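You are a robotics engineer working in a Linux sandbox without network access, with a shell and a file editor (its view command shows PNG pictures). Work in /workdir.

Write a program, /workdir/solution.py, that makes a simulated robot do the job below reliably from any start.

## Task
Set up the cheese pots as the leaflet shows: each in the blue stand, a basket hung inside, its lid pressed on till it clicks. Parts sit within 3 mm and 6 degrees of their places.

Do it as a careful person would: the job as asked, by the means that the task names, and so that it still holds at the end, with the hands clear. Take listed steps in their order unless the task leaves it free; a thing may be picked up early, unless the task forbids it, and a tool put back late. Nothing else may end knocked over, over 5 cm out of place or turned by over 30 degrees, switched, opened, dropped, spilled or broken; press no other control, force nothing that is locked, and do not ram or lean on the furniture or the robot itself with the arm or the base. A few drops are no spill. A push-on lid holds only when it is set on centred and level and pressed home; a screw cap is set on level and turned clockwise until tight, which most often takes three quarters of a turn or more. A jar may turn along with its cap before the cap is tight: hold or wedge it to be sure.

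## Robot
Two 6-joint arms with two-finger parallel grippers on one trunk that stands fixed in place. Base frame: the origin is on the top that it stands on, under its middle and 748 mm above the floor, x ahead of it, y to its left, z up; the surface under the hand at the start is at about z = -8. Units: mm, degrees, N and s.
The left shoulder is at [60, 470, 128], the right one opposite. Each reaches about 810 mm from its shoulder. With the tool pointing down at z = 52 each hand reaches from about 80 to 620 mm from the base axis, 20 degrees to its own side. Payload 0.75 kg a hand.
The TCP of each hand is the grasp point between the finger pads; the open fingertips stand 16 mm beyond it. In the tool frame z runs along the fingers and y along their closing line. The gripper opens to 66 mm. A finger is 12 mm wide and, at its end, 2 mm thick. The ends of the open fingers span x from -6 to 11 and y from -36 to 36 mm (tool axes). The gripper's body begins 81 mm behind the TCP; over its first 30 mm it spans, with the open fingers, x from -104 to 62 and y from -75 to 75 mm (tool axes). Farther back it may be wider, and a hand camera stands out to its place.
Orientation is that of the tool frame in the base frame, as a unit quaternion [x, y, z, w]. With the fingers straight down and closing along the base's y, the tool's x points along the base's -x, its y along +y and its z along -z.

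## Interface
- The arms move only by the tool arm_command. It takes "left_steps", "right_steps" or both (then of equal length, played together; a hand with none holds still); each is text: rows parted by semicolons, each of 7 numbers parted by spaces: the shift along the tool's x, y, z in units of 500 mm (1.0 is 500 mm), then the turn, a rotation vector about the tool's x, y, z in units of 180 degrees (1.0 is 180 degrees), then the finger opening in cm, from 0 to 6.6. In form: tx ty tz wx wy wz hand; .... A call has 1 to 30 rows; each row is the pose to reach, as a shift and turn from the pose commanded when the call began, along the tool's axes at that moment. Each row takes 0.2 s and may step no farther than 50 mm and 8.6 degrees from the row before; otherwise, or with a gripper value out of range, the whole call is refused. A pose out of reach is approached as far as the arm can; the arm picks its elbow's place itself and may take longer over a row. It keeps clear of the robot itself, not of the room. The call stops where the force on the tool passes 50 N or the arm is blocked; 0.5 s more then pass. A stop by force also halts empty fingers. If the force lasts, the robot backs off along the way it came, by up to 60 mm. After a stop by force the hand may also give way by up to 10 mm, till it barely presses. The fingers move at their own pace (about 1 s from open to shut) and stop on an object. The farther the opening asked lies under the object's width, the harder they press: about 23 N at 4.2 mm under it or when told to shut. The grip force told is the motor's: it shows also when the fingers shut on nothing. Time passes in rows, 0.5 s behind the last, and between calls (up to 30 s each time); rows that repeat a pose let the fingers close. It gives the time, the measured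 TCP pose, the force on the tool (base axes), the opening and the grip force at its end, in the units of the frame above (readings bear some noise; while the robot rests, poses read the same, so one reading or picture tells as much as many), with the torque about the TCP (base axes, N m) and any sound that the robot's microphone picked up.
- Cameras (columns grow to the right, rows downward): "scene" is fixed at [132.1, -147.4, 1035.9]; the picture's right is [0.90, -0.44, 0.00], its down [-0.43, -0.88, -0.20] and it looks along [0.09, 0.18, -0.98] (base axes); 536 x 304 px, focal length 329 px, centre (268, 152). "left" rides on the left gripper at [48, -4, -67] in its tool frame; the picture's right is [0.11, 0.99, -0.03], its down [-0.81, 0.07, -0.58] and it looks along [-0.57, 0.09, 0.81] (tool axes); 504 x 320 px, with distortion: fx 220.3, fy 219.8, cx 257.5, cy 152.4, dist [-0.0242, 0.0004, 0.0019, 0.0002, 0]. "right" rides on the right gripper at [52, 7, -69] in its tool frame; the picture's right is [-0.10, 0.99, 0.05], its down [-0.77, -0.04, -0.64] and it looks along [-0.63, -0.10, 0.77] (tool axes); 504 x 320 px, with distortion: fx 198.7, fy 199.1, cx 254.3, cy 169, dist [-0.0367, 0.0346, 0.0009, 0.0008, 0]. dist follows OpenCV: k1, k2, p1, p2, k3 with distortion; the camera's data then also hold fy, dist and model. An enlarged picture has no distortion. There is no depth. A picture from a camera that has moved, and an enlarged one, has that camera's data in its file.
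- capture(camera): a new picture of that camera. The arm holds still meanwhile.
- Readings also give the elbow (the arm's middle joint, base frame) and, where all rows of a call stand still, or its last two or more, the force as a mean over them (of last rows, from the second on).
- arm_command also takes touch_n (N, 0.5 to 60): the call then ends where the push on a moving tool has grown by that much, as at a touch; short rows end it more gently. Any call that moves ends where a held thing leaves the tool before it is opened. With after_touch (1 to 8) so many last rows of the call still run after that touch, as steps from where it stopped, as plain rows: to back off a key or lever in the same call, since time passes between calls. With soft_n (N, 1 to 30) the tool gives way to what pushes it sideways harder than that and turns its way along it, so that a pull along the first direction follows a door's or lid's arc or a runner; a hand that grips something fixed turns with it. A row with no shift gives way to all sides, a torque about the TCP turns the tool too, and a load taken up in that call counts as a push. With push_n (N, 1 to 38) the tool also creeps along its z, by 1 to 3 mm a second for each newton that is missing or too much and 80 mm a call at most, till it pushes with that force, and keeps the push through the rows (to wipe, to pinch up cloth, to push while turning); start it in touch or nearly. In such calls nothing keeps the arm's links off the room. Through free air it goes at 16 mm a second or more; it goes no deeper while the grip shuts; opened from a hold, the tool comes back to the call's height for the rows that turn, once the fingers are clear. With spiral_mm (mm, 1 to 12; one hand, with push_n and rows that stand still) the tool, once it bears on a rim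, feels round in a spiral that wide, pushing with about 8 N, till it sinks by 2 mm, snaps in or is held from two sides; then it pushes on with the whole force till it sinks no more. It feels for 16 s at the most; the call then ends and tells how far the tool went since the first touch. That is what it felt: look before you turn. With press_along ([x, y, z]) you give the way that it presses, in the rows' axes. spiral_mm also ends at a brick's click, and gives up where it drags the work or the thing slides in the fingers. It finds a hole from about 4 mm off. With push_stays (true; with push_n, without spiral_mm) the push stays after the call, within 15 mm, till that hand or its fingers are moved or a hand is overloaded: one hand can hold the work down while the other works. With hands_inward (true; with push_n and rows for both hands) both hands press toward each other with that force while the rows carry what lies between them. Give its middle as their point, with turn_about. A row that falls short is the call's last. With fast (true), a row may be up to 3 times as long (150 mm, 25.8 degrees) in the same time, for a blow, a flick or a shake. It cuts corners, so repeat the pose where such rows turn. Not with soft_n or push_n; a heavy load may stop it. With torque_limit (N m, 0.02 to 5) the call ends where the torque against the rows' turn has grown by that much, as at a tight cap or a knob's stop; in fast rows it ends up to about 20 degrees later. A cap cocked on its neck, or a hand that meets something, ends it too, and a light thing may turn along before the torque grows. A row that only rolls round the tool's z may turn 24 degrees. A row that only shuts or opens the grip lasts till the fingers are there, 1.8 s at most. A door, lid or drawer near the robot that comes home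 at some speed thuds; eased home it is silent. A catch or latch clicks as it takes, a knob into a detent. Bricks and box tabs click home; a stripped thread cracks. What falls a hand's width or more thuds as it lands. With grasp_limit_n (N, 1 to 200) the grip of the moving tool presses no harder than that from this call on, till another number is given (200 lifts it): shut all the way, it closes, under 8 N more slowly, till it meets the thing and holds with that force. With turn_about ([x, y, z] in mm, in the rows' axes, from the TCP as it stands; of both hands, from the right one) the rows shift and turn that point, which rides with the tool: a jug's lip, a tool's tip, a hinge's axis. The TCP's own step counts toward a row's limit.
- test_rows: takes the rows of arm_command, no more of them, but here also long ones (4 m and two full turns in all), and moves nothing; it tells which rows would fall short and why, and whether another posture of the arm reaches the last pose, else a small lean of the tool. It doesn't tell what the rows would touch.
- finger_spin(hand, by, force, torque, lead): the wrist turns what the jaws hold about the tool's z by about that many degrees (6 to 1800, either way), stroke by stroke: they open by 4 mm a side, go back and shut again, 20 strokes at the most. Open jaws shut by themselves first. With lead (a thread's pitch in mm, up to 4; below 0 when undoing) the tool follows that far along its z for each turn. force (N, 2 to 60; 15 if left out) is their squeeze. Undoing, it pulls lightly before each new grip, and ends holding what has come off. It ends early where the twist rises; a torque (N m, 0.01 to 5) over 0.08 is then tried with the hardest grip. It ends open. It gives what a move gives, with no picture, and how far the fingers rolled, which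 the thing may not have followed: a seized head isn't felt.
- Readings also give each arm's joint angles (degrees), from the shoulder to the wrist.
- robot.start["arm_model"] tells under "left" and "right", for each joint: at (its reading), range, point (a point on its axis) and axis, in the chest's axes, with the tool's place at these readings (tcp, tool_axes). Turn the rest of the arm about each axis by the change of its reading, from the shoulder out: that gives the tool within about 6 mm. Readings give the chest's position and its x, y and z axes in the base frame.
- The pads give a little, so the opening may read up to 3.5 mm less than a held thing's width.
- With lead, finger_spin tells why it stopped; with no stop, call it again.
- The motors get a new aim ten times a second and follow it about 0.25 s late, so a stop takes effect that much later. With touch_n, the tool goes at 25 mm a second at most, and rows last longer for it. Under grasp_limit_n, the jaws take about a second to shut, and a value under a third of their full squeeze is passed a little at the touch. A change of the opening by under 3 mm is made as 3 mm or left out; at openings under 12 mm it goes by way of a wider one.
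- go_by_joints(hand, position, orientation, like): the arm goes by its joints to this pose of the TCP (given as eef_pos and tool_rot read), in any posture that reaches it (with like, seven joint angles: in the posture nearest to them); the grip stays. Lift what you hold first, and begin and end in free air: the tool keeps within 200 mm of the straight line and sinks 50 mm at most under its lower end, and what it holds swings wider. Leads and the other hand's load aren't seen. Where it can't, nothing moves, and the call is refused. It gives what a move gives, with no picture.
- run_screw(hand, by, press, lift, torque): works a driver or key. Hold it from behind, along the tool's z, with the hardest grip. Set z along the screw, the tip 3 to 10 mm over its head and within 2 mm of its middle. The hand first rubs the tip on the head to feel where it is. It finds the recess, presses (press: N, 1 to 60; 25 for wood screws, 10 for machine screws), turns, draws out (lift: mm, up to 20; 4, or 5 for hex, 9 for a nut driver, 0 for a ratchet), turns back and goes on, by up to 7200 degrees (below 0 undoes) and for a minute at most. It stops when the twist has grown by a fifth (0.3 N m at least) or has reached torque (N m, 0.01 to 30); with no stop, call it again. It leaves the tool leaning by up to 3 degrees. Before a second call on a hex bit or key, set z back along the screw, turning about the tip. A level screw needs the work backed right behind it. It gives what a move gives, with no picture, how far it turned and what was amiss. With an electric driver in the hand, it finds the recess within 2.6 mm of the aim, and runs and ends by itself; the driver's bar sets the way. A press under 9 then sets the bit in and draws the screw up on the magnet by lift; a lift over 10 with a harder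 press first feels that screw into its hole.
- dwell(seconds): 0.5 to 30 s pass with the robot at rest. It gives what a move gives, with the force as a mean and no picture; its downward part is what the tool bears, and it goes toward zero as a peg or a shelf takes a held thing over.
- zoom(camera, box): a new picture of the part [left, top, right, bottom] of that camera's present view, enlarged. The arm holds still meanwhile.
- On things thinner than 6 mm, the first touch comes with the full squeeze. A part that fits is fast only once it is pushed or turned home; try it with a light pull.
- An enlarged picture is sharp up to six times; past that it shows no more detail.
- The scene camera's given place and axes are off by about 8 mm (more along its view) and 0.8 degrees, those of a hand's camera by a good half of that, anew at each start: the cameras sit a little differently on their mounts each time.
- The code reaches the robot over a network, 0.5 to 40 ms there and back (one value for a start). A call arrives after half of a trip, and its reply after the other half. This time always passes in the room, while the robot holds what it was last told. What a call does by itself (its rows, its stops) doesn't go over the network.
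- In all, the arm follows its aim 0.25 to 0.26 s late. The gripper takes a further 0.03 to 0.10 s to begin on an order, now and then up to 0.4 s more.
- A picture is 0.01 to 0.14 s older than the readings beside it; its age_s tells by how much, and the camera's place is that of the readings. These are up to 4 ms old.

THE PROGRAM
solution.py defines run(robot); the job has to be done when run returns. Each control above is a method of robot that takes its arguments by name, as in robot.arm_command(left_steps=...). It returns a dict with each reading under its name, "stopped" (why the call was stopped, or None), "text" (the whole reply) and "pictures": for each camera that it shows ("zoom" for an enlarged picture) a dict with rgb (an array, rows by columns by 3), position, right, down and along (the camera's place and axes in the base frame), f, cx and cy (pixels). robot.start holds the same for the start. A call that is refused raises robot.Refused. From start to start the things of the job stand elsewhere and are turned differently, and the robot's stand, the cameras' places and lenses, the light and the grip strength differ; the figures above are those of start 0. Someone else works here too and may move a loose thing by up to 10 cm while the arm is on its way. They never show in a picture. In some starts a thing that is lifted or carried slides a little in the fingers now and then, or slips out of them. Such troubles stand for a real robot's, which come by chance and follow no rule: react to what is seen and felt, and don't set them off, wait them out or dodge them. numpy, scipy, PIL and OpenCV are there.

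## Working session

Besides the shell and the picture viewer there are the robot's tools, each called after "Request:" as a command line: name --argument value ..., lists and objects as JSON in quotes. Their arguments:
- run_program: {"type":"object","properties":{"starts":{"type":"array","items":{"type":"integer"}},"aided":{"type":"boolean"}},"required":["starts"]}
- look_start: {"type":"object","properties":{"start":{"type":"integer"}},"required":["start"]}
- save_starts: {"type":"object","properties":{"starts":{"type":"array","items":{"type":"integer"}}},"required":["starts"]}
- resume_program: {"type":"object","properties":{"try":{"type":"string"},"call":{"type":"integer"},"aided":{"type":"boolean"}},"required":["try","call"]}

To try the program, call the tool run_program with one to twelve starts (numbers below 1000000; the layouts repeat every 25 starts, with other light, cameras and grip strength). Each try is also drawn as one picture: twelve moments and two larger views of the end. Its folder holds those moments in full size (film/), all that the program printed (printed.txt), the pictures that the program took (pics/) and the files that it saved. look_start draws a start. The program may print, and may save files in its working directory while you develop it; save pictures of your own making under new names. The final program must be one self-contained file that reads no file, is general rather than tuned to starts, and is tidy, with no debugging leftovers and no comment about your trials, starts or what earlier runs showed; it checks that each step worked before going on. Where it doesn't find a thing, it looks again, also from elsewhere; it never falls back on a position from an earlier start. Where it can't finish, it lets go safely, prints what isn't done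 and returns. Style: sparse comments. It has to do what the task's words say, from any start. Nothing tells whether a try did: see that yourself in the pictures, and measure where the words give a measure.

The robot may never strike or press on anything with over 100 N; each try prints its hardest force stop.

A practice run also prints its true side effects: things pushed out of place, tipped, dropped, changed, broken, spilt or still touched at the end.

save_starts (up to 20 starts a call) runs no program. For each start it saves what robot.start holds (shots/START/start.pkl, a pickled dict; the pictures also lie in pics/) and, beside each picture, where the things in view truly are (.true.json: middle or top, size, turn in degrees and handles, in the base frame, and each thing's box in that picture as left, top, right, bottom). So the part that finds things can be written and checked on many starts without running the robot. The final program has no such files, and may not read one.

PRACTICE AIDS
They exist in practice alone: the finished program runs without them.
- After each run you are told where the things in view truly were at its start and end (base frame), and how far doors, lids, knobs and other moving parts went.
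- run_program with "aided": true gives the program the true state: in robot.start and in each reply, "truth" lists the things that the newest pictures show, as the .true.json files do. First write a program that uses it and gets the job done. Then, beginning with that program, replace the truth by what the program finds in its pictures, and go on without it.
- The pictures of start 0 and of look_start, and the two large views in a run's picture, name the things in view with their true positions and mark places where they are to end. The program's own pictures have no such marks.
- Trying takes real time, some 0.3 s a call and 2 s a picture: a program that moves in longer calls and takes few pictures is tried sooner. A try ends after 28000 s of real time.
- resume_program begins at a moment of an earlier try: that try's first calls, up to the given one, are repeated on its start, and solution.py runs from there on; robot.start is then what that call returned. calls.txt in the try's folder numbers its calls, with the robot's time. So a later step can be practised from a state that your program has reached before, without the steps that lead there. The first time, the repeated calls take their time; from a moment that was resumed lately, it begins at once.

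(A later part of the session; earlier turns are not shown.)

Request:
run_program --starts '[112,113,114,115,116,117,118,119,120,121,122,123]'

```text
start 112: the program ran to its end; ended at 622 s after 337 calls; force stops 0; side effects: none; picture: runs/028_start112/film.png
truly, at the start (base frame, mm): blue stoneware stand middle [325.0, -8.0, 5.0], turned -65.0 degrees; brown cheese pot middle [145.0, 27.0, 21.0], turned 162.0 degrees; white draining basket middle [115.0, -232.0, 15.0], turned 84.0 degrees; brown cheese pot middle [86.0, 174.0, 21.0], turned -13.0 degrees; white draining basket middle [506.0, -3.0, 15.0], turned 0.0 degrees; brown cheese pot middle [283.0, -332.0, 21.0], turned -152.0 degrees; white draining basket middle [222.0, -240.0, 15.0], turned 157.0 degrees; brown cheese pot middle [192.0, 270.0, 21.0], turned -35.0 degrees; white draining basket middle [345.0, -310.0, 15.0], turned -121.0 degrees; green lid middle [411.0, 114.0, 2.0], turned -71.0 degrees; green lid middle [175.0, 143.0, 2.0], turned -47.0 degrees; green lid middle [451.0, -170.0, 2.0], turned 18.0 degrees; green lid middle [505.0, -294.0, 2.0], turned 87.0 degrees; cheese pot leaflet middle [638.0, 68.0, 118.0], turned -87.0 degrees; white whey tray middle [535.0, 458.0, 2.0], turned -86.0 degrees
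truly, at the end (base frame, mm): blue stoneware stand middle [326.0, -9.0, 5.0], turned -66.0 degrees; brown cheese pot middle [305.0, -64.0, 30.0], turned 141.0 degrees; brown cheese pot middle [271.0, 12.0, 30.0], turned -12.0 degrees; brown cheese pot middle [381.0, -30.0, 30.0], turned -129.0 degrees; brown cheese pot middle [346.0, 46.0, 30.0], turned -32.0 degrees; green lid middle [346.0, 46.0, 62.0], turned -121.0 degrees; green lid middle [271.0, 12.0, 62.0], turned -39.0 degrees; green lid middle [305.0, -64.0, 62.0], turned 40.0 degrees; green lid middle [381.0, -30.0, 62.0], turned 118.0 degrees; white whey tray middle [535.0, 458.0, 2.0], turned -86.0 degrees
Done: all pots are set up.

start 113: the program ran to its end; ended at 692 s after 356 calls; force stops 0; side effects: none; picture: runs/028_start113/film.png
truly, at the start (base frame, mm): blue stoneware stand middle [221.0, 4.0, 11.0], turned -84.0 degrees; brown cheese pot middle [304.0, -286.0, 28.0], turned 108.0 degrees; white draining basket middle [372.0, -1.0, 22.0], turned 132.0 degrees; brown cheese pot middle [147.0, 254.0, 28.0], turned -134.0 degrees; white draining basket middle [162.0, 164.0, 22.0], turned 75.0 degrees; brown cheese pot middle [391.0, -148.0, 28.0], turned 109.0 degrees; white draining basket middle [86.0, -315.0, 22.0], turned -145.0 degrees; brown cheese pot middle [292.0, 198.0, 28.0], turned 121.0 degrees; white draining basket middle [51.0, -128.0, 22.0], turned -21.0 degrees; green lid middle [416.0, 119.0, 8.0], turned 18.0 degrees; green lid middle [351.0, 350.0, 8.0], turned -7.0 degrees; green lid middle [288.0, -403.0, 8.0], turned 177.0 degrees; green lid middle [298.0, -201.0, 8.0], turned 107.0 degrees; cheese pot leaflet middle [587.0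, -5.0, 132.0], turned -86.0 degrees
truly, at the end (base frame, mm): blue stoneware stand middle [221.0, 4.0, 11.0], turned -84.0 degrees; brown cheese pot middle [172.0, 44.0, 38.0], turned 165.0 degrees; white draining basket middle [271.0, -34.0, 55.0], turned 121.0 degrees; brown cheese pot middle [261.0, 54.0, 38.0], turned -131.0 degrees; brown cheese pot middle [271.0, -35.0, 38.0], turned 129.0 degrees; white draining basket middle [171.0, 44.0, 55.0], turned -145.0 degrees; brown cheese pot middle [182.0, -46.0, 38.0], turned 94.0 degrees; green lid middle [182.0, -46.0, 73.0], turned -16.0 degrees; green lid middle [261.0, 54.0, 73.0], turned -52.0 degrees; green lid middle [172.0, 44.0, 73.0], turned -121.0 degrees; green lid middle [271.0, -35.0, 74.0], turned 123.0 degrees; white whey tray middle [534.0, 472.0, 7.0], turned -86.0 degrees; draining rack middle [591.0, -500.0, 7.0], turned -90.0 degrees
Setback: the pot is not where it was
Done: all pots are set up.

start 114: the program ran to its end; ended at 655 s after 349 calls; force stops 0; side effects: none; picture: runs/028_start114/film.png
truly, at the start (base frame, mm): blue stoneware stand middle [278.0, -154.0, 13.0], turned -18.0 degrees; brown cheese pot middle [368.0, 198.0, 28.0], turned 160.0 degrees; white draining basket middle [251.0, 259.0, 23.0], turned -19.0 degrees; brown cheese pot middle [299.0, -473.0, 28.0], turned 5.0 degrees; white draining basket middle [475.0, -68.0, 23.0], turned -128.0 degrees; brown cheese pot middle [267.0, -325.0, 28.0], turned -78.0 degrees; white draining basket middle [163.0, -347.0, 23.0], turned 140.0 degrees; brown cheese pot middle [126.0, 230.0, 28.0], turned 65.0 degrees; white draining basket middle [238.0, 114.0, 23.0], turned 62.0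 degrees; green lid middle [398.0, 116.0, 10.0], turned 54.0 degrees; green lid middle [358.0, 38.0, 10.0], turned 81.0 degrees; green lid middle [488.0, -203.0, 10.0], turned 177.0 degrees; green lid middle [442.0, -379.0, 10.0], turned -83.0 degrees; white whey tray middle [597.0, 408.0, 10.0], turned -88.0 degrees; draining rack middle [576.0, -532.0, 10.0], turned -134.0 degrees
truly, at the end (base frame, mm): blue stoneware stand middle [283.0, -149.0, 13.0], turned -18.0 degrees; brown cheese pot middle [334.0, -123.0, 38.0], turned 137.0 degrees; brown cheese pot middle [309.0, -201.0, 38.0], turned 57.0 degrees; brown cheese pot middle [232.0, -176.0, 38.0], turned -45.0 degrees; brown cheese pot middle [257.0, -98.0, 38.0], turned 68.0 degrees; green lid middle [257.0, -98.0, 69.0], turned 29.0 degrees; green lid middle [232.0, -176.0, 69.0], turned 82.0 degrees; green lid middle [334.0, -123.0, 69.0], turned -162.0 degrees; green lid middle [309.0, -201.0, 69.0], turned -49.0 degrees; draining rack middle [576.0, -532.0, 10.0], turned -134.0 degrees; white whey tray middle [597.0, 408.0, 10.0], turned -88.0 degrees
Done: all pots are set up.

start 115: the program ran to its end; ended at 91 s after 102 calls; force stops 0; side effects: none; picture: runs/028_start115/film.png
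truly, at the start (base frame, mm): blue stoneware stand middle [330.0, -29.0, 8.0], turned -104.0 degrees; brown cheese pot middle [467.0, 104.0, 25.0], turned 105.0 degrees; white draining basket middle [444.0, 227.0, 19.0], turned 76.0 degrees; brown cheese pot middle [274.0, -223.0, 25.0], turned 22.0 degrees; white draining basket middle [105.0, -113.0, 19.0], turned 22.0 degrees; brown cheese pot middle [304.0, 180.0, 25.0], turned -61.0 degrees; white draining basket middle [354.0, -254.0, 19.0], turned -161.0 degrees; brown cheese pot middle [233.0, 122.0, 25.0], turned -148.0 degrees; white draining basket middle [395.0, -439.0, 19.0], turned 67.0 degrees; green lid middle [264.0, 371.0, 5.0], turned -34.0 degrees; green lid middle [381.0, 385.0, 5.0], turned 91.0 degrees; green lid middle [501.0, -37.0, 5.0], turned 42.0 degrees; green lid middle [142.0, -332.0, 5.0], turned -77.0 degrees; cheese pot leaflet middle [664.0, -32.0, 118.0], turned -91.0 degrees
truly, at the end (base frame, mm): blue stoneware stand middle [330.0, -29.0, 8.0], turned -104.0 degrees; brown cheese pot middle [467.0, 104.0, 25.0], turned 105.0 degrees; white draining basket middle [444.0, 227.0, 19.0], turned 76.0 degrees; brown cheese pot middle [274.0, -223.0, 25.0], turned 22.0 degrees; white draining basket middle [105.0, -113.0, 19.0], turned 22.0 degrees; brown cheese pot middle [304.0, 180.0, 25.0], turned -61.0 degrees; white draining basket middle [354.0, -254.0, 19.0], turned -161.0 degrees; brown cheese pot middle [233.0, 122.0, 25.0], turned -148.0 degrees; white draining basket middle [395.0, -439.0, 19.0], turned 67.0 degrees; green lid middle [264.0, 371.0, 5.0], turned -34.0 degrees; green lid middle [381.0, 385.0, 5.0], turned 91.0 degrees; green lid middle [501.0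, -37.0, 5.0], turned 42.0 degrees; green lid middle [142.0, -332.0, 5.0], turned -77.0 degrees; white whey tray middle [593.0, 431.0, 5.0], turned -74.0 degrees; cheese pot leaflet middle [664.0, -32.0, 118.0], turned -91.0 degrees
s the arm can
Setback: left hand out of reach, approached as far as the arm can
Setback: left hand out of reach, approached as far as the arm can
Setback: left hand out of reach, approached as far as the arm can
Setback: left hand out of reach, approached as far as the arm can
Setback: left hand out of reach, approached as far as the arm can
Setback: left hand out of reach, approached as far as the arm can
Setback: left hand out of reach, approached as far as the arm can
Setback: left hand out of reach, approached as far as the arm can
Setback: left hand out of reach, approached as far as the arm can
Setback: left hand out of reach, approached as far as the arm can
Setback: left hand out of reach, approached as far as the arm can
Setback: left hand out of reach, approached as far as the arm can
Setback: left hand out of reach, approached as far as the arm can
Setback: left hand out of reach, approached as far as the arm can
Setback: left hand out of reach, approached as far as the arm can
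Setback: left hand out of reach, approached as far as the arm can
Setback: left hand out of reach, approached as far as the arm can
Setback: left hand out of reach, approached as far as the arm can
Setback: left hand out of reach, approached as far as the arm can
Setback: left hand out of reach, approached as far as the arm can
Setback: left hand out of reach, approached as far as the arm can
Setback: left hand out of reach, approached as far as the arm can
Setback: left hand out of reach, approached as far as the arm can
Setback: left hand out of reach, approached as far as the arm can
Setback: left hand out of reach, approached as far as the arm can
Setback: left hand out of reach, approached as far as the arm can
Setback: left hand out of reach, approached as far as the arm can
Setback: left hand out of reach, approached as far as the arm can
Setback: left hand out of reach, approached as far as the arm can
Setback: left hand out of reach, approached as far as the arm can
Setback: left hand out of reach, approached as far as the arm can
Setback: left hand out of reach, approached as far as the arm can
Setback: left hand out of reach, approached as far as the arm can
Setback: left hand out of reach, approached as far as the arm can
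Setback: left hand out of reach, approached as far as the arm can
Setback: left hand out of reach, approached as far as the arm can
Not done: 4 pot(s) not in place, 4 basket(s) not in place, 4 lid(s) not in place, 4 lid(s) not heard to click

start 116: the program ran to its end; ended at 673 s after 351 calls; force stops 0; side effects: none; picture: runs/028_start116/film.png
truly, at the start (base frame, mm): blue stoneware stand middle [210.0, -67.0, 9.0], turned -100.0 degrees; brown cheese pot middle [327.0, 207.0, 26.0], turned 164.0 degrees; white draining basket middle [196.0, -290.0, 20.0], turned -79.0 degrees; brown cheese pot middle [35.0, 158.0, 26.0], turned -85.0 degrees; white draining basket middle [211.0, -426.0, 20.0], turned -16.0 degrees; brown cheese pot middle [236.0, 174.0, 26.0], turned -98.0 degrees; white draining basket middle [10.0, -114.0, 20.0], turned 98.0 degrees; brown cheese pot middle [166.0, 126.0, 26.0], turned -130.0 degrees; white draining basket middle [26.0, -298.0, 20.0], turned 60.0 degrees; green lid middle [398.0, 15.0, 5.0], turned 97.0 degrees; green lid middle [400.0, -78.0, 5.0], turned 1.0 degrees; green lid middle [301.0, -275.0, 5.0], turned 79.0 degrees; green lid middle [332.0, -408.0, 5.0], turned 14.0 degrees; cheese pot leaflet middle [588.0, -83.0, 118.0], turned -94.0 degrees; draining rack middle [521.0, -516.0, 5.0], turned -100.0 degrees
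truly, at the end (base frame, mm): blue stoneware stand middle [211.0, -67.0, 9.0], turned -99.0 degrees; brown cheese pot middle [262.0, -28.0, 36.0], turned 141.0 degrees; brown cheese pot middle [174.0, -17.0, 36.0], turned -68.0 degrees; brown cheese pot middle [160.0, -105.0, 36.0], turned -116.0 degrees; brown cheese pot middle [249.0, -118.0, 36.0], turned -147.0 degrees; green lid middle [262.0, -28.0, 71.0], turned 61.0 degrees; green lid middle [160.0, -105.0, 71.0], turned 46.0 degrees; green lid middle [249.0, -118.0, 71.0], turned 101.0 degrees; green lid middle [174.0, -17.0, 71.0], turned 76.0 degrees; draining rack middle [521.0, -516.0, 5.0], turned -100.0 degrees; white whey tray middle [532.0, 371.0, 5.0], turned -85.0 degrees
Done: all pots are set up.

start 117: the program ran to its end; ended at 613 s after 320 calls; force stops 0; side effects: none; picture: runs/028_start117/film.png
truly, at the start (base frame, mm): blue stoneware stand middle [181.0, -9.0, 5.0], turned 89.0 degrees; brown cheese pot middle [387.0, -180.0, 23.0], turned 63.0 degrees; white draining basket middle [467.0, 120.0, 16.0], turned 124.0 degrees; brown cheese pot middle [263.0, -241.0, 23.0], turned 103.0 degrees; white draining basket middle [188.0, 265.0, 16.0], turned 121.0 degrees; brown cheese pot middle [205.0, 160.0, 23.0], turned -175.0 degrees; white draining basket middle [445.0, -40.0, 16.0], turned 144.0 degrees; brown cheese pot middle [61.0, -177.0, 23.0], turned -65.0 degrees; white draining basket middle [324.0, 386.0, 16.0], turned 19.0 degrees; green lid middle [405.0, 249.0, 2.0], turned 143.0 degrees; green lid middle [418.0, 348.0, 2.0], turned 169.0 degrees; green lid middle [319.0, -309.0, 2.0], turned 7.0 degrees; green lid middle [466.0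, -281.0, 2.0], turned -172.0 degrees; cheese pot leaflet middle [636.0, 3.0, 115.0], turned -95.0 degrees; draining rack middle [585.0, -490.0, 2.0], turned -93.0 degrees
truly, at the end (base frame, mm): blue stoneware stand middle [181.0, -10.0, 5.0], turned 89.0 degrees; brown cheese pot middle [136.0, -54.0, 33.0], turned 102.0 degrees; brown cheese pot middle [225.0, -54.0, 33.0], turned 107.0 degrees; brown cheese pot middle [137.0, 36.0, 33.0], turned 166.0 degrees; brown cheese pot middle [226.0, 33.0, 33.0], turned -82.0 degrees; green lid middle [225.0, -54.0, 67.0], turned 101.0 degrees; green lid middle [226.0, 33.0, 67.0], turned 118.0 degrees; green lid middle [137.0, 36.0, 67.0], turned 57.0 degrees; green lid middle [136.0, -54.0, 67.0], turned -116.0 degrees; draining rack middle [585.0, -490.0, 2.0], turned -93.0 degrees; white whey tray middle [632.0, 468.0, 2.0], turned -93.0 degrees
Setback: the pot is not where it was
Done: all pots are set up.

start 118: the program ran to its end; ended at 720 s after 377 calls; force stops 0; side effects: none; picture: runs/028_start118/film.png
truly, at the start (base frame, mm): blue stoneware stand middle [251.0, 104.0, 9.0], turned -55.0 degrees; brown cheese pot middle [259.0, 486.0, 26.0], turned -116.0 degrees; white draining basket middle [358.0, 303.0, 20.0], turned -94.0 degrees; brown cheese pot middle [379.0, -200.0, 26.0], turned -162.0 degrees; white draining basket middle [503.0, -75.0, 20.0], turned -94.0 degrees; brown cheese pot middle [368.0, 456.0, 26.0], turned -10.0 degrees; white draining basket middle [331.0, -110.0, 20.0], turned 51.0 degrees; brown cheese pot middle [225.0, -119.0, 26.0], turned -9.0 degrees; white draining basket middle [305.0, 542.0, 20.0], turned 158.0 degrees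; green lid middle [446.0, 137.0, 6.0], turned -161.0 degrees; green lid middle [456.0, 54.0, 6.0], turned 139.0 degrees; green lid middle [142.0, -193.0, 6.0], turned -61.0 degrees; cheese pot leaflet middle [618.0, 278.0, 121.0], turned -84.0 degrees; draining rack middle [621.0, -320.0, 7.0], turned -97.0 degrees
truly, at the end (base frame, mm): blue stoneware stand middle [251.0, 104.0, 9.0], turned -55.0 degrees; brown cheese pot middle [241.0, 44.0, 35.0], turned 171.0 degrees; brown cheese pot middle [192.0, 114.0, 35.0], turned -121.0 degrees; brown cheese pot middle [261.0, 164.0, 35.0], turned -91.0 degrees; brown cheese pot middle [309.0, 94.0, 35.0], turned 32.0 degrees; green lid middle [309.0, 94.0, 68.0], turned -179.0 degrees; green lid middle [192.0, 114.0, 68.0], turned -145.0 degrees; green lid middle [261.0, 164.0, 68.0], turned 130.0 degrees; green lid middle [241.0, 44.0, 68.0], turned -64.0 degrees; white whey tray middle [539.0, 649.0, 6.0], turned -82.0 degrees; cheese pot leaflet middle [618.0, 278.0, 121.0], turned -84.0 degrees; draining rack middle [621.0, -320.0, 7.0], turned -97.0 degrees
Setback: stopped in row 13 (right hand): the held thing left the tool; the commanded pose is now the measured one
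Done: all pots are set up.

start 119: the program ran to its end; ended at 633 s after 336 calls; force stops 0; side effects: none; picture: runs/028_start119/film.png
truly, at the start (base frame, mm): blue stoneware stand middle [335.0, -62.0, 9.0], turned -99.0 degrees; brown cheese pot middle [341.0, 229.0, 27.0], turned -140.0 degrees; white draining basket middle [205.0, -433.0, 21.0], turned -53.0 degrees; brown cheese pot middle [201.0, 236.0, 27.0], turned -169.0 degrees; white draining basket middle [121.0, -297.0, 21.0], turned 3.0 degrees; brown cheese pot middle [292.0, 125.0, 27.0], turned 134.0 degrees; white draining basket middle [487.0, -123.0, 21.0], turned 16.0 degrees; brown cheese pot middle [172.0, 58.0, 27.0], turned 46.0 degrees; white draining basket middle [157.0, -166.0, 21.0], turned -64.0 degrees; green lid middle [419.0, 84.0, 5.0], turned -100.0 degrees; green lid middle [549.0, 190.0, 5.0], turned 78.0 degrees; green lid middle [355.0, -353.0, 5.0], turned 80.0 degrees; green lid middle [442.0, -416.0, 5.0], turned 18.0 degrees; cheese pot leaflet middle [645.0, -83.0, 124.0], turned -89.0 degrees
truly, at the end (base frame, mm): blue stoneware stand middle [335.0, -62.0, 9.0], turned -99.0 degrees; brown cheese pot middle [280.0, -101.0, 38.0], turned -167.0 degrees; brown cheese pot middle [295.0, -9.0, 38.0], turned -173.0 degrees; brown cheese pot middle [389.0, -23.0, 38.0], turned 135.0 degrees; brown cheese pot middle [375.0, -116.0, 38.0], turned 17.0 degrees; green lid middle [295.0, -9.0, 75.0], turned -117.0 degrees; green lid middle [280.0, -101.0, 75.0], turned 39.0 degrees; green lid middle [389.0, -23.0, 75.0], turned 112.0 degrees; green lid middle [375.0, -116.0, 75.0], turned 60.0 degrees; white whey tray middle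 [603.0, 406.0, 5.0], turned -89.0 degrees; draining rack middle [638.0, -516.0, 4.0], turned -83.0 degrees
Done: all pots are set up.

start 120: the program ran to its end; ended at 687 s after 360 calls; force stops 0; side effects: none; picture: runs/028_start120/film.png
truly, at the start (base frame, mm): blue stoneware stand middle [100.0, -171.0, 6.0], turned -103.0 degrees; brown cheese pot middle [240.0, -198.0, 23.0], turned 51.0 degrees; white draining basket middle [136.0, 107.0, 17.0], turned 87.0 degrees; brown cheese pot middle [104.0, 283.0, 23.0], turned -122.0 degrees; white draining basket middle [-104.0, -219.0, 17.0], turned 35.0 degrees; brown cheese pot middle [234.0, -294.0, 23.0], turned 56.0 degrees; white draining basket middle [115.0, -319.0, 17.0], turned -176.0 degrees; brown cheese pot middle [218.0, 217.0, 23.0], turned 134.0 degrees; white draining basket middle [-17.0, 115.0, 17.0], turned -101.0 degrees; green lid middle [240.0, 44.0, 3.0], turned -175.0 degrees; green lid middle [275.0, 153.0, 3.0], turned -87.0 degrees; green lid middle [203.0, -383.0, 3.0], turned -3.0 degrees; green lid middle [245.0, -470.0, 3.0], turned -15.0 degrees; white whey tray middle [474.0, 336.0, 4.0], turned -95.0 degrees; draining rack middle [362.0, -581.0, 3.0], turned -125.0 degrees; cheese pot leaflet middle [448.0, -129.0, 133.0], turned -94.0 degrees
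truly, at the end (base frame, mm): blue stoneware stand middle [100.0, -173.0, 6.0], turned -102.0 degrees; brown cheese pot middle [133.0, -225.0, 33.0], turned 49.0 degrees; brown cheese pot middle [67.0, -123.0, 33.0], turned -175.0 degrees; brown cheese pot middle [49.0, -207.0, 33.0], turned 101.0 degrees; brown cheese pot middle [151.0, -141.0, 33.0], turned 113.0 degrees; green lid middle [49.0, -207.0, 66.0], turned -152.0 degrees; green lid middle [67.0, -123.0, 66.0], turned -157.0 degrees; green lid middle [133.0, -225.0, 66.0], turned 40.0 degrees; green lid middle [151.0, -141.0, 66.0], turned 62.0 degrees; draining rack middle [362.0, -581.0, 3.0], turned -125.0 degrees; white whey tray middle [474.0, 336.0, 4.0], turned -95.0 degrees; cheese pot leaflet middle [448.0, -129.0, 133.0], turned -94.0 degrees
Done: all pots are set up.

start 121: the program ran to its end; ended at 656 s after 352 calls; force stops 0; side effects: none; picture: runs/028_start121/film.png
truly, at the start (base frame, mm): blue stoneware stand middle [241.0, 11.0, 6.0], turned -116.0 degrees; brown cheese pot middle [42.0, -222.0, 23.0], turned -80.0 degrees; white draining basket middle [432.0, 253.0, 17.0], turned -30.0 degrees; brown cheese pot middle [307.0, -218.0, 23.0], turned 128.0 degrees; white draining basket middle [218.0, -370.0, 17.0], turned -150.0 degrees; brown cheese pot middle [56.0, 107.0, 23.0], turned 3.0 degrees; white draining basket middle [411.0, -41.0, 17.0], turned 52.0 degrees; brown cheese pot middle [298.0, 251.0, 23.0], turned -84.0 degrees; white draining basket middle [102.0, 229.0, 17.0], turned 175.0 degrees; green lid middle [406.0, 84.0, 3.0], turned 55.0 degrees; green lid middle [216.0, 351.0, 3.0], turned 176.0 degrees; green lid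 middle [159.0, -193.0, 3.0], turned -75.0 degrees; green lid middle [374.0, -295.0, 3.0], turned -47.0 degrees; cheese pot leaflet middle [573.0, -88.0, 127.0], turned -86.0 degrees
truly, at the end (base frame, mm): blue stoneware stand middle [240.0, 10.0, 6.0], turned -116.0 degrees; brown cheese pot middle [298.0, 29.0, 33.0], turned -112.0 degrees; brown cheese pot middle [183.0, -9.0, 33.0], turned 155.0 degrees; brown cheese pot middle [220.0, 68.0, 33.0], turned 7.0 degrees; brown cheese pot middle [260.0, -48.0, 33.0], turned -112.0 degrees; green lid middle [183.0, -9.0, 66.0], turned 4.0 degrees; green lid middle [220.0, 68.0, 66.0], turned 146.0 degrees; green lid middle [298.0, 29.0, 66.0], turned -83.0 degrees; green lid middle [260.0, -48.0, 66.0], turned -14.0 degrees; draining rack middle [562.0, -508.0, 3.0], turned -90.0 degrees; white whey tray middle [557.0, 452.0, 3.0], turned -90.0 degrees
Done: all pots are set up.

start 122: the program ran to its end; ended at 744 s after 386 calls; force stops 0; side effects: none; picture: runs/028_start122/film.png
truly, at the start (base frame, mm): blue stoneware stand middle [264.0, -138.0, 12.0], turned -90.0 degrees; brown cheese pot middle [630.0, 73.0, 29.0], turned 128.0 degrees; white draining basket middle [355.0, -482.0, 23.0], turned 60.0 degrees; brown cheese pot middle [305.0, 166.0, 29.0], turned 66.0 degrees; white draining basket middle [453.0, 57.0, 23.0], turned -143.0 degrees; brown cheese pot middle [291.0, -315.0, 29.0], turned 117.0 degrees; white draining basket middle [207.0, 254.0, 23.0], turned 79.0 degrees; brown cheese pot middle [454.0, -346.0, 29.0], turned 42.0 degrees; white draining basket middle [218.0, -438.0, 23.0], turned -116.0 degrees; green lid middle [196.0, 64.0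, 8.0], turned 19.0 degrees; green lid middle [297.0, 76.0, 8.0], turned -81.0 degrees; green lid middle [455.0, -263.0, 8.0], turned 101.0 degrees; green lid middle [439.0, -108.0, 8.0], turned -72.0 degrees; cheese pot leaflet middle [639.0, -192.0, 133.0], turned -94.0 degrees; white whey tray middle [664.0, 333.0, 8.0], turned -94.0 degrees
truly, at the end (base frame, mm): blue stoneware stand middle [263.0, -136.0, 12.0], turned -90.0 degrees; brown cheese pot middle [309.0, -91.0, 40.0], turned 56.0 degrees; white draining basket middle [219.0, -182.0, 56.0], turned 121.0 degrees; brown cheese pot middle [217.0, -90.0, 40.0], turned 44.0 degrees; white draining basket middle [309.0, -91.0, 56.0], turned -161.0 degrees; brown cheese pot middle [218.0, -182.0, 40.0], turned 137.0 degrees; brown cheese pot middle [307.0, -182.0, 40.0], turned 74.0 degrees; white draining basket middle [308.0, -181.0, 56.0], turned -79.0 degrees; green lid middle [309.0, -91.0, 75.0], turned -1.0 degrees; green lid middle [217.0, -90.0, 75.0], turned -94.0 degrees; green lid middle [218.0, -182.0, 75.0], turned 133.0 degrees; green lid middle [307.0, -182.0, 75.0], turned -67.0 degrees; draining rack middle [573.0, -598.0, 7.0], turned -102.0 degrees
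Done: all pots are set up.

start 123: the program ran to its end; ended at 648 s after 351 calls; force stops 0; side effects: none; picture: runs/028_start123/film.png
truly, at the start (base frame, mm): blue stoneware stand middle [342.0, -117.0, 5.0], turned -88.0 degrees; brown cheese pot middle [364.0, 215.0, 22.0], turned 79.0 degrees; white draining basket middle [83.0, -259.0, 16.0], turned -158.0 degrees; brown cheese pot middle [116.0, -90.0, 22.0], turned -164.0 degrees; white draining basket middle [156.0, -164.0, 16.0], turned -4.0 degrees; brown cheese pot middle [254.0, 192.0, 22.0], turned -4.0 degrees; white draining basket middle [439.0, -300.0, 16.0], turned -54.0 degrees; brown cheese pot middle [379.0, -447.0, 22.0], turned -61.0 degrees; white draining basket middle [340.0, 284.0, 16.0], turned -63.0 degrees; green lid middle [510.0, -14.0, 1.0], turned -75.0 degrees; green lid middle [426.0, 116.0, 1.0], turned 29.0 degrees; green lid middle [503.0, -126.0, 1.0], turned 68.0 degrees; green lid middle [326.0, -262.0, 1.0], turned -165.0 degrees; white whey tray middle [606.0, 393.0, 1.0], turned -90.0 degrees
truly, at the end (base frame, mm): blue stoneware stand middle [342.0, -117.0, 5.0], turned -88.0 degrees; brown cheese pot middle [387.0, -71.0, 33.0], turned 61.0 degrees; brown cheese pot middle [299.0, -165.0, 33.0], turned 163.0 degrees; brown cheese pot middle [295.0, -74.0, 33.0], turned -15.0 degrees; brown cheese pot middle [390.0, -162.0, 33.0], turned -17.0 degrees; green lid middle [299.0, -165.0, 68.0], turned -71.0 degrees; green lid middle [295.0, -74.0, 68.0], turned 5.0 degrees; green lid middle [390.0, -162.0, 68.0], turned 75.0 degrees; green lid middle [387.0, -71.0, 68.0], turned -174.0 degrees; white whey tray middle [606.0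, 393.0, 1.0], turned -90.0 degrees; draining rack middle [657.0, -553.0, 0.0], turned -78.0 degrees
Setback: the pot is not where it was
Done: all pots are set up.
```

```bash
cd /workdir && ls runs/028_start115 runs/028_start115/pics | head -60 && head -30 runs/028_start115/printed.txt && cut -c1-420 runs/028_start115/calls.txt | head -50
```

```text
runs/028_start115:
calls.txt
film
film.png
pics
printed.txt
solution.py

runs/028_start115/pics:
000_left.json
000_left.png
000_right.json
000_right.png
000_scene.json
000_scene.png
001_left.json
001_left.png
002_right.json
002_right.png
Setback: stopped in row 21 (left hand): the arm was blocked; the commanded pose is now the measured one
Setback: left hand out of reach, approached as far as the arm can
Setback: left hand out of reach, approached as far as the arm can
Setback: left hand out of reach, approached as far as the arm can
Setback: left hand out of reach, approached as far as the arm can
Setback: left hand out of reach, approached as far as the arm can
Setback: left hand out of reach, approached as far as the arm can
Setback: left hand out of reach, approached as far as the arm can
Setback: left hand out of reach, approached as far as the arm can
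Setback: left hand out of reach, approached as far as the arm can
Setback: left hand out of reach, approached as far as the arm can
Setback: left hand out of reach, approached as far as the arm can
Setback: left hand out of reach, approached as far as the arm can
Setback: left hand out of reach, approached as far as the arm can
Setback: left hand out of reach, approached as far as the arm can
Setback: left hand out of reach, approached as far as the arm can
Setback: left hand out of reach, approached as far as the arm can
Setback: left hand out of reach, approached as far as the arm can
Setback: left hand out of reach, approached as far as the arm can
Setback: left hand out of reach, approached as far as the arm can
Setback: left hand out of reach, approached as far as the arm can
Setback: left hand out of reach, approached as far as the arm can
Setback: left hand out of reach, approached as far as the arm can
Setback: left hand out of reach, approached as far as the arm can
Setback: left hand out of reach, approached as far as the arm can
Setback: left hand out of reach, approached as far as the arm can
Setback: left hand out of reach, approached as far as the arm can
Setback: left hand out of reach, approached as far as the arm can
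Setback: left hand out of reach, approached as far as the arm can
Setback: left hand out of reach, approached as far as the arm can
1 0.0 s capture
2 0.1 s capture
3 5.3 s arm_command
4 6.5 s arm_command
5 7.6 s arm_command
6 8.8 s arm_command
7 9.9 s arm_command
8 11.1 s arm_command
9 12.2 s arm_command
10 13.4 s arm_command
11 14.5 s arm_command
12 15.6 s arm_command
13 16.8 s arm_command
14 17.9 s arm_command
15 19.1 s arm_command
16 20.2 s arm_command
17 21.4 s arm_command
18 22.5 s arm_command
19 23.7 s arm_command
20 24.8 s arm_command
21 25.9 s arm_command
22 27.1 s arm_command
23 28.2 s arm_command
24 29.4 s arm_command
25 30.5 s arm_command
26 31.7 s arm_command
27 32.8 s arm_command
28 34.0 s arm_command
29 35.1 s arm_command
30 36.2 s arm_command
31 37.4 s arm_command
32 38.5 s arm_command
33 39.3 s arm_command
34 40.0 s arm_command
35 40.8 s arm_command
36 41.5 s arm_command
37 42.3 s arm_command
38 43.0 s arm_command
39 43.8 s arm_command
40 44.5 s arm_command
41 45.3 s arm_command
42 46.0 s arm_command
43 46.8 s arm_command
44 47.5 s arm_command
45 48.3 s arm_command
46 49.0 s arm_command
47 49.8 s arm_command
48 50.5 s arm_command
49 51.3 s arm_command
50 52.0 s arm_command
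```

```bash
cd /workdir/dev && wc -l src/* && cat src/1_arm.py
```

```text
  251 src/1_arm.py
   96 src/2_shapes.py
  166 src/3_sight.py
  381 src/4_world.py
  212 src/5_plan.py
  405 src/6_job.py
 1511 total
"""Sets up the cheese pots: pots into the stand, baskets into the pots, lids pressed on.

Lengths are in mm, angles in radians unless named otherwise; poses are 4x4 matrices.
"""
import itertools
from collections import namedtuple
from functools import cached_property

import cv2
import numpy as np
from numpy.linalg import inv, norm, solve
from scipy.linalg import block_diag
from scipy.spatial.transform import Rotation

DEG = np.pi / 180
UP = np.array([0.0, 0.0, 1.0])


def turn(vector):
    return cv2.Rodrigues(np.array(vector, float))[0]


def rz(angle):
    c, s = np.cos(angle), np.sin(angle)
    return np.array([[c, -s, 0], [s, c, 0], [0, 0, 1]])


def ry(angle):
    c, s = np.cos(angle), np.sin(angle)
    return np.array([[c, 0, s], [0, 1, 0], [-s, 0, c]])


def frame(position, axes=np.eye(3)):
    pose = np.eye(4)
    pose[:3, :3], pose[:3, 3] = axes, position
    return pose


def apply(pose, points):
    return np.asarray(points) @ pose[:3, :3].T + pose[:3, 3]


def raised(pose, height):
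    return frame(UP * height) @ pose


def bearing(vector):
    return np.arctan2(vector[1], vector[0])


def heading(angle):
    return np.array([np.cos(angle), np.sin(angle), 0.0])


def wrapped(angle):
    return (angle + np.pi) % (2 * np.pi) - np.pi


def lean(axis, yaw):
    """The angle by which an axis leans from the vertical toward a bearing."""
    return np.arctan2(axis @ heading(yaw), axis[2])


def cheapest(options):
    return min(options, key=lambda option: option[0])


class Setback(Exception):
    """A step did not work out; the job looks again and goes on from what it sees."""


class Arm:
    """One arm as its motors read it, moved with allowance for joint sag and stiction."""

    OPEN = 66.0
    DRAG = np.array([0.1, 0.42, 0.42, 0.05, 0.15, 0.1]) * DEG
    STIFFNESS = np.array([330, 205, 175, 10, 30, 10]) * 1000.0
    SWING = np.array([0.9, 0, 0, -1.4, 0, 1.5]) * DEG

    def __init__(self, robot, name):
        self.robot, self.name = robot, name
        self.side = 1 if name == "left" else -1
        model = robot.start["arm_model"][name]
        joints = np.array([model["point"][i] for i in (1, 3, 5)] + [model["tcp"]])
        self.shoulder = joints[0] + robot.start["chest position"]
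        self.upper, self.fore, self.hand = norm(np.diff(joints, axis=0), axis=1)
        self.opening, self.squeeze, self.clicked = self.OPEN, 14, False
        self.read(robot.start)
        self.goal, self.way = self.q, np.zeros(6)
        self.rebase()
        self.camera = Camera(self.picture(), self.pose)

    @property
    def empty(self):
        return self.width < 15

    def picture(self):
        return self.robot.capture(camera=self.name)["pictures"][self.name]

    def read(self, reply):
        angles = np.delete(reply[self.name + "_joint angles"], 2)
        signs = [-self.side, 1, 1, -self.side, 1, -self.side]
        q = (angles * signs + [0, 11.22, -11.22, 0, 0, 0]) * DEG
        # The TCP reading is finer than the joint readings.
        jac = self.jacobian(q)
        miss = reply[self.name + "_eef_pos"] - self.forward(q)[:3, 3]
        self.q = q + jac.T @ solve(jac @ jac.T + 130.0**2 * np.eye(3), miss)
        self.pose = self.forward(self.q)
        self.width = reply[self.name + "_grip_width"]
        self.force = np.array(reply.get(self.name + "_mean force", reply[self.name + "_ft_force"]))

    def forward(self, q):
        upper = rz(q[0]) @ ry(q[1])
        fore = upper @ ry(q[2])
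        tool = fore @ rz(q[3]) @ ry(q[4]) @ rz(q[5])
        reach = self.upper * upper[:, 2] + self.fore * fore[:, 2] + self.hand * tool[:, 2]
        return frame(self.shoulder + reach, tool)

    def jacobian(self, q):
        here = self.forward(q)[:3, 3]
        return np.array([self.forward(q + step)[:3, 3] - here for step in 1e-5 * np.eye(6)]).T / 1e-5

    def bend(self, out, up):
        """Shoulder and elbow angles that put the wrist at this place in the arm's plane."""
        cosine = (out**2 + up**2 - self.upper**2 - self.fore**2) / (2 * self.upper * self.fore)
        elbow = np.arccos(np.clip(cosine, -1, np.cos(10 * DEG)))
        inner = np.arctan2(self.fore * np.sin(elbow), self.upper + self.fore * np.cos(elbow))
        return np.arctan2(out, up) - inner, elbow

    def inverse(self, pose):
        wrist = apply(pose, [0, 0, -self.hand]) - self.shoulder
        waist = bearing(wrist)
        shoulder, elbow = self.bend(norm(wrist[:2]), wrist[2])
        m = (rz(waist) @ ry(shoulder + elbow)).T @ pose[:3, :3]
        pitch = np.arccos(np.clip(m[2, 2], np.cos(124 * DEG), 1))
        return np.array([waist, shoulder, elbow, bearing(m[:, 2]), pitch, np.arctan2(m[2, 1], -m[2, 0])])

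    def reaches(self, pose):
        _, shoulder, elbow, twist, pitch, roll = self.inverse(pose) / DEG
        return 20 < elbow < 147 and shoulder < 78 and abs(twist) < 95 and 12 < pitch < 120 and abs(roll) < 160

    @staticmethod
    def sag(q):
        upper, fore, hand = np.sin(np.cumsum(q[[1, 2, 4]]))
        return np.array([0, 0.8 * upper + 0.7 * fore, 0.45 * fore, 0, 0.35 * hand, 0]) * DEG

    def between(self, start, end, share):
        """Joints part way along a path that is straight in the arm's own plane."""
        q = start + share * (end - start)
        tips = []
        for joints in (start, end):
            slopes = np.cumsum(joints[[1, 2, 4]])
            tips.append(np.array([np.sin(slopes), np.cos(slopes)]) @ [self.upper, self.fore, self.hand])
        slope = q[1] + q[2] + q[4]
        wrist = tips[0] + share * (tips[1] - tips[0]) - self.hand * np.array([np.sin(slope), np.cos(slope)])
        q[1], q[2] = self.bend(*wrist)
        q[4] = slope - q[1] - q[2]
        return q

    def aim(self):
        """The joint command that brings the arm to its goal, coming the way it last went."""
        return self.goal + self.DRAG * self.way - self.sag(self.goal)

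    def rebase(self, share=1.0):
        """Takes the standing command to mean the place that the arm has really got to."""
        self.goal = self.goal + share * (self.q - self.goal)
        self.command = self.aim()

    def send(self, aims, **options):
        """Plays joint commands, one a row."""
        poses = [self.forward(self.command)]
        for aim in aims:
            step = inv(poses[-1]) @ self.forward(aim)
            angle = Rotation.from_matrix(step[:3, :3]).magnitude()
            count = int(max(norm(step[:3, 3]) / 46, angle / (8 * DEG))) + 1
            poses += [self.forward(q) for q in np.linspace(self.command, aim, count + 1)[1:]]
            self.command = aim
        for first in range(0, len(poses) - 1, 30):
            rows = []
            for pose in poses[first + 1:first + 31]:
                step = inv(poses[first]) @ pose
                spin = Rotation.from_matrix(step[:3, :3]).as_rotvec() / np.pi
                rows.append(" ".join(f"{v:.6f}" for v in [*step[:3, 3] / 500, *spin, self.opening / 10]))
            try:
                reply = self.robot.arm_command(**{self.name + "_steps": "; ".join(rows)}, **options)
                self.read(reply)
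            except self.robot.Refused as refusal:
                reply = {"stopped": f"refused: {refusal}"}
            self.clicked |= any(sound in str(reply.get("heard")) for sound in ("snap", "click"))
            if fault := reply["stopped"] or next((key for key in reply if "out of reach" in key), None):
                self.way = np.zeros(6)
                self.rebase()
                raise Setback(fault)

    def route(self, end, shares):
        """Advances the goal to `end` and gives the joint commands on the way."""
        start, aims = self.goal, []
        for share in shares:
            q = self.between(start, end, share)
            self.way = np.clip(self.way + (q - self.goal) / (0.12 * DEG), -1, 1)
            self.goal = q
            aims.append(self.aim())
        return aims

    def glide(self, end, pace):
        step = inv(self.forward(self.goal)) @ self.forward(end)
        swing = max(Rotation.from_matrix(step[:3, :3]).magnitude(), abs(end - self.goal)[5])
        count = int(max(norm(step[:3, 3]) / pace, swing / (5 * DEG))) + 2
        return self.route(end, (1 - np.cos(np.pi * np.arange(1, count + 1) / count)) / 2)

    def move(self, *poses, pace=28.0):
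        """Goes through the poses at about `pace` mm a row."""
        aims = [aim for pose in poses for aim in self.glide(self.inverse(pose), pace)]
        self.send(aims + aims[-1:])

    def shift(self, step, pace):
        self.move(frame(step) @ self.forward(self.goal), pace=pace)

    def settle(self, pose, share):
        """Comes down on a pose in free air, every joint always from the same side.

        Sticking joints jump past small corrections, but they repeat a run-up well.
        """
        aims = self.glide(self.inverse(raised(pose, 16)) + self.SWING, 20)
        aims += self.route(self.inverse(pose), np.linspace(0, 1, 7))
        self.way[self.SWING != 0] = 0
        self.send(aims + aims[-1:] * 2 + [self.aim()])
        self.rebase(share)

    def press(self):
        """Pushes straight down ever harder until a click is heard or the force limit is near."""
        rest, height, push = self.command, self.pose[2, 3], 0
        per_newton = -self.jacobian(self.q)[2] / self.STIFFNESS
        while not self.clicked and norm(self.force) < 45.5 and push < 70 and self.pose[2, 3] > height - 14:
            push += min(7, 0.55 * (49 - norm(self.force)))
            aim = rest + push * per_newton
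            self.send([*np.linspace(self.command, aim, 4)[1:], aim])
            dbg('press', push, (self.pose[:3, 3] - self.forward(self.goal)[:3, 3]) @ rz(self.q[0]), self.force @ rz(self.q[0]))
        self.send(np.linspace(self.command, rest, 6)[1:])

    def grip(self, opening, force):
        self.opening = opening
        self.send([self.command] * 3, grasp_limit_n=force)

    def shut(self):
        self.grip(0, self.squeeze)

    def release(self):
        """Eases the grip before opening it, or a light part may cling to one finger."""
        self.grip(0, 2)
        self.grip(self.OPEN, 2)
```

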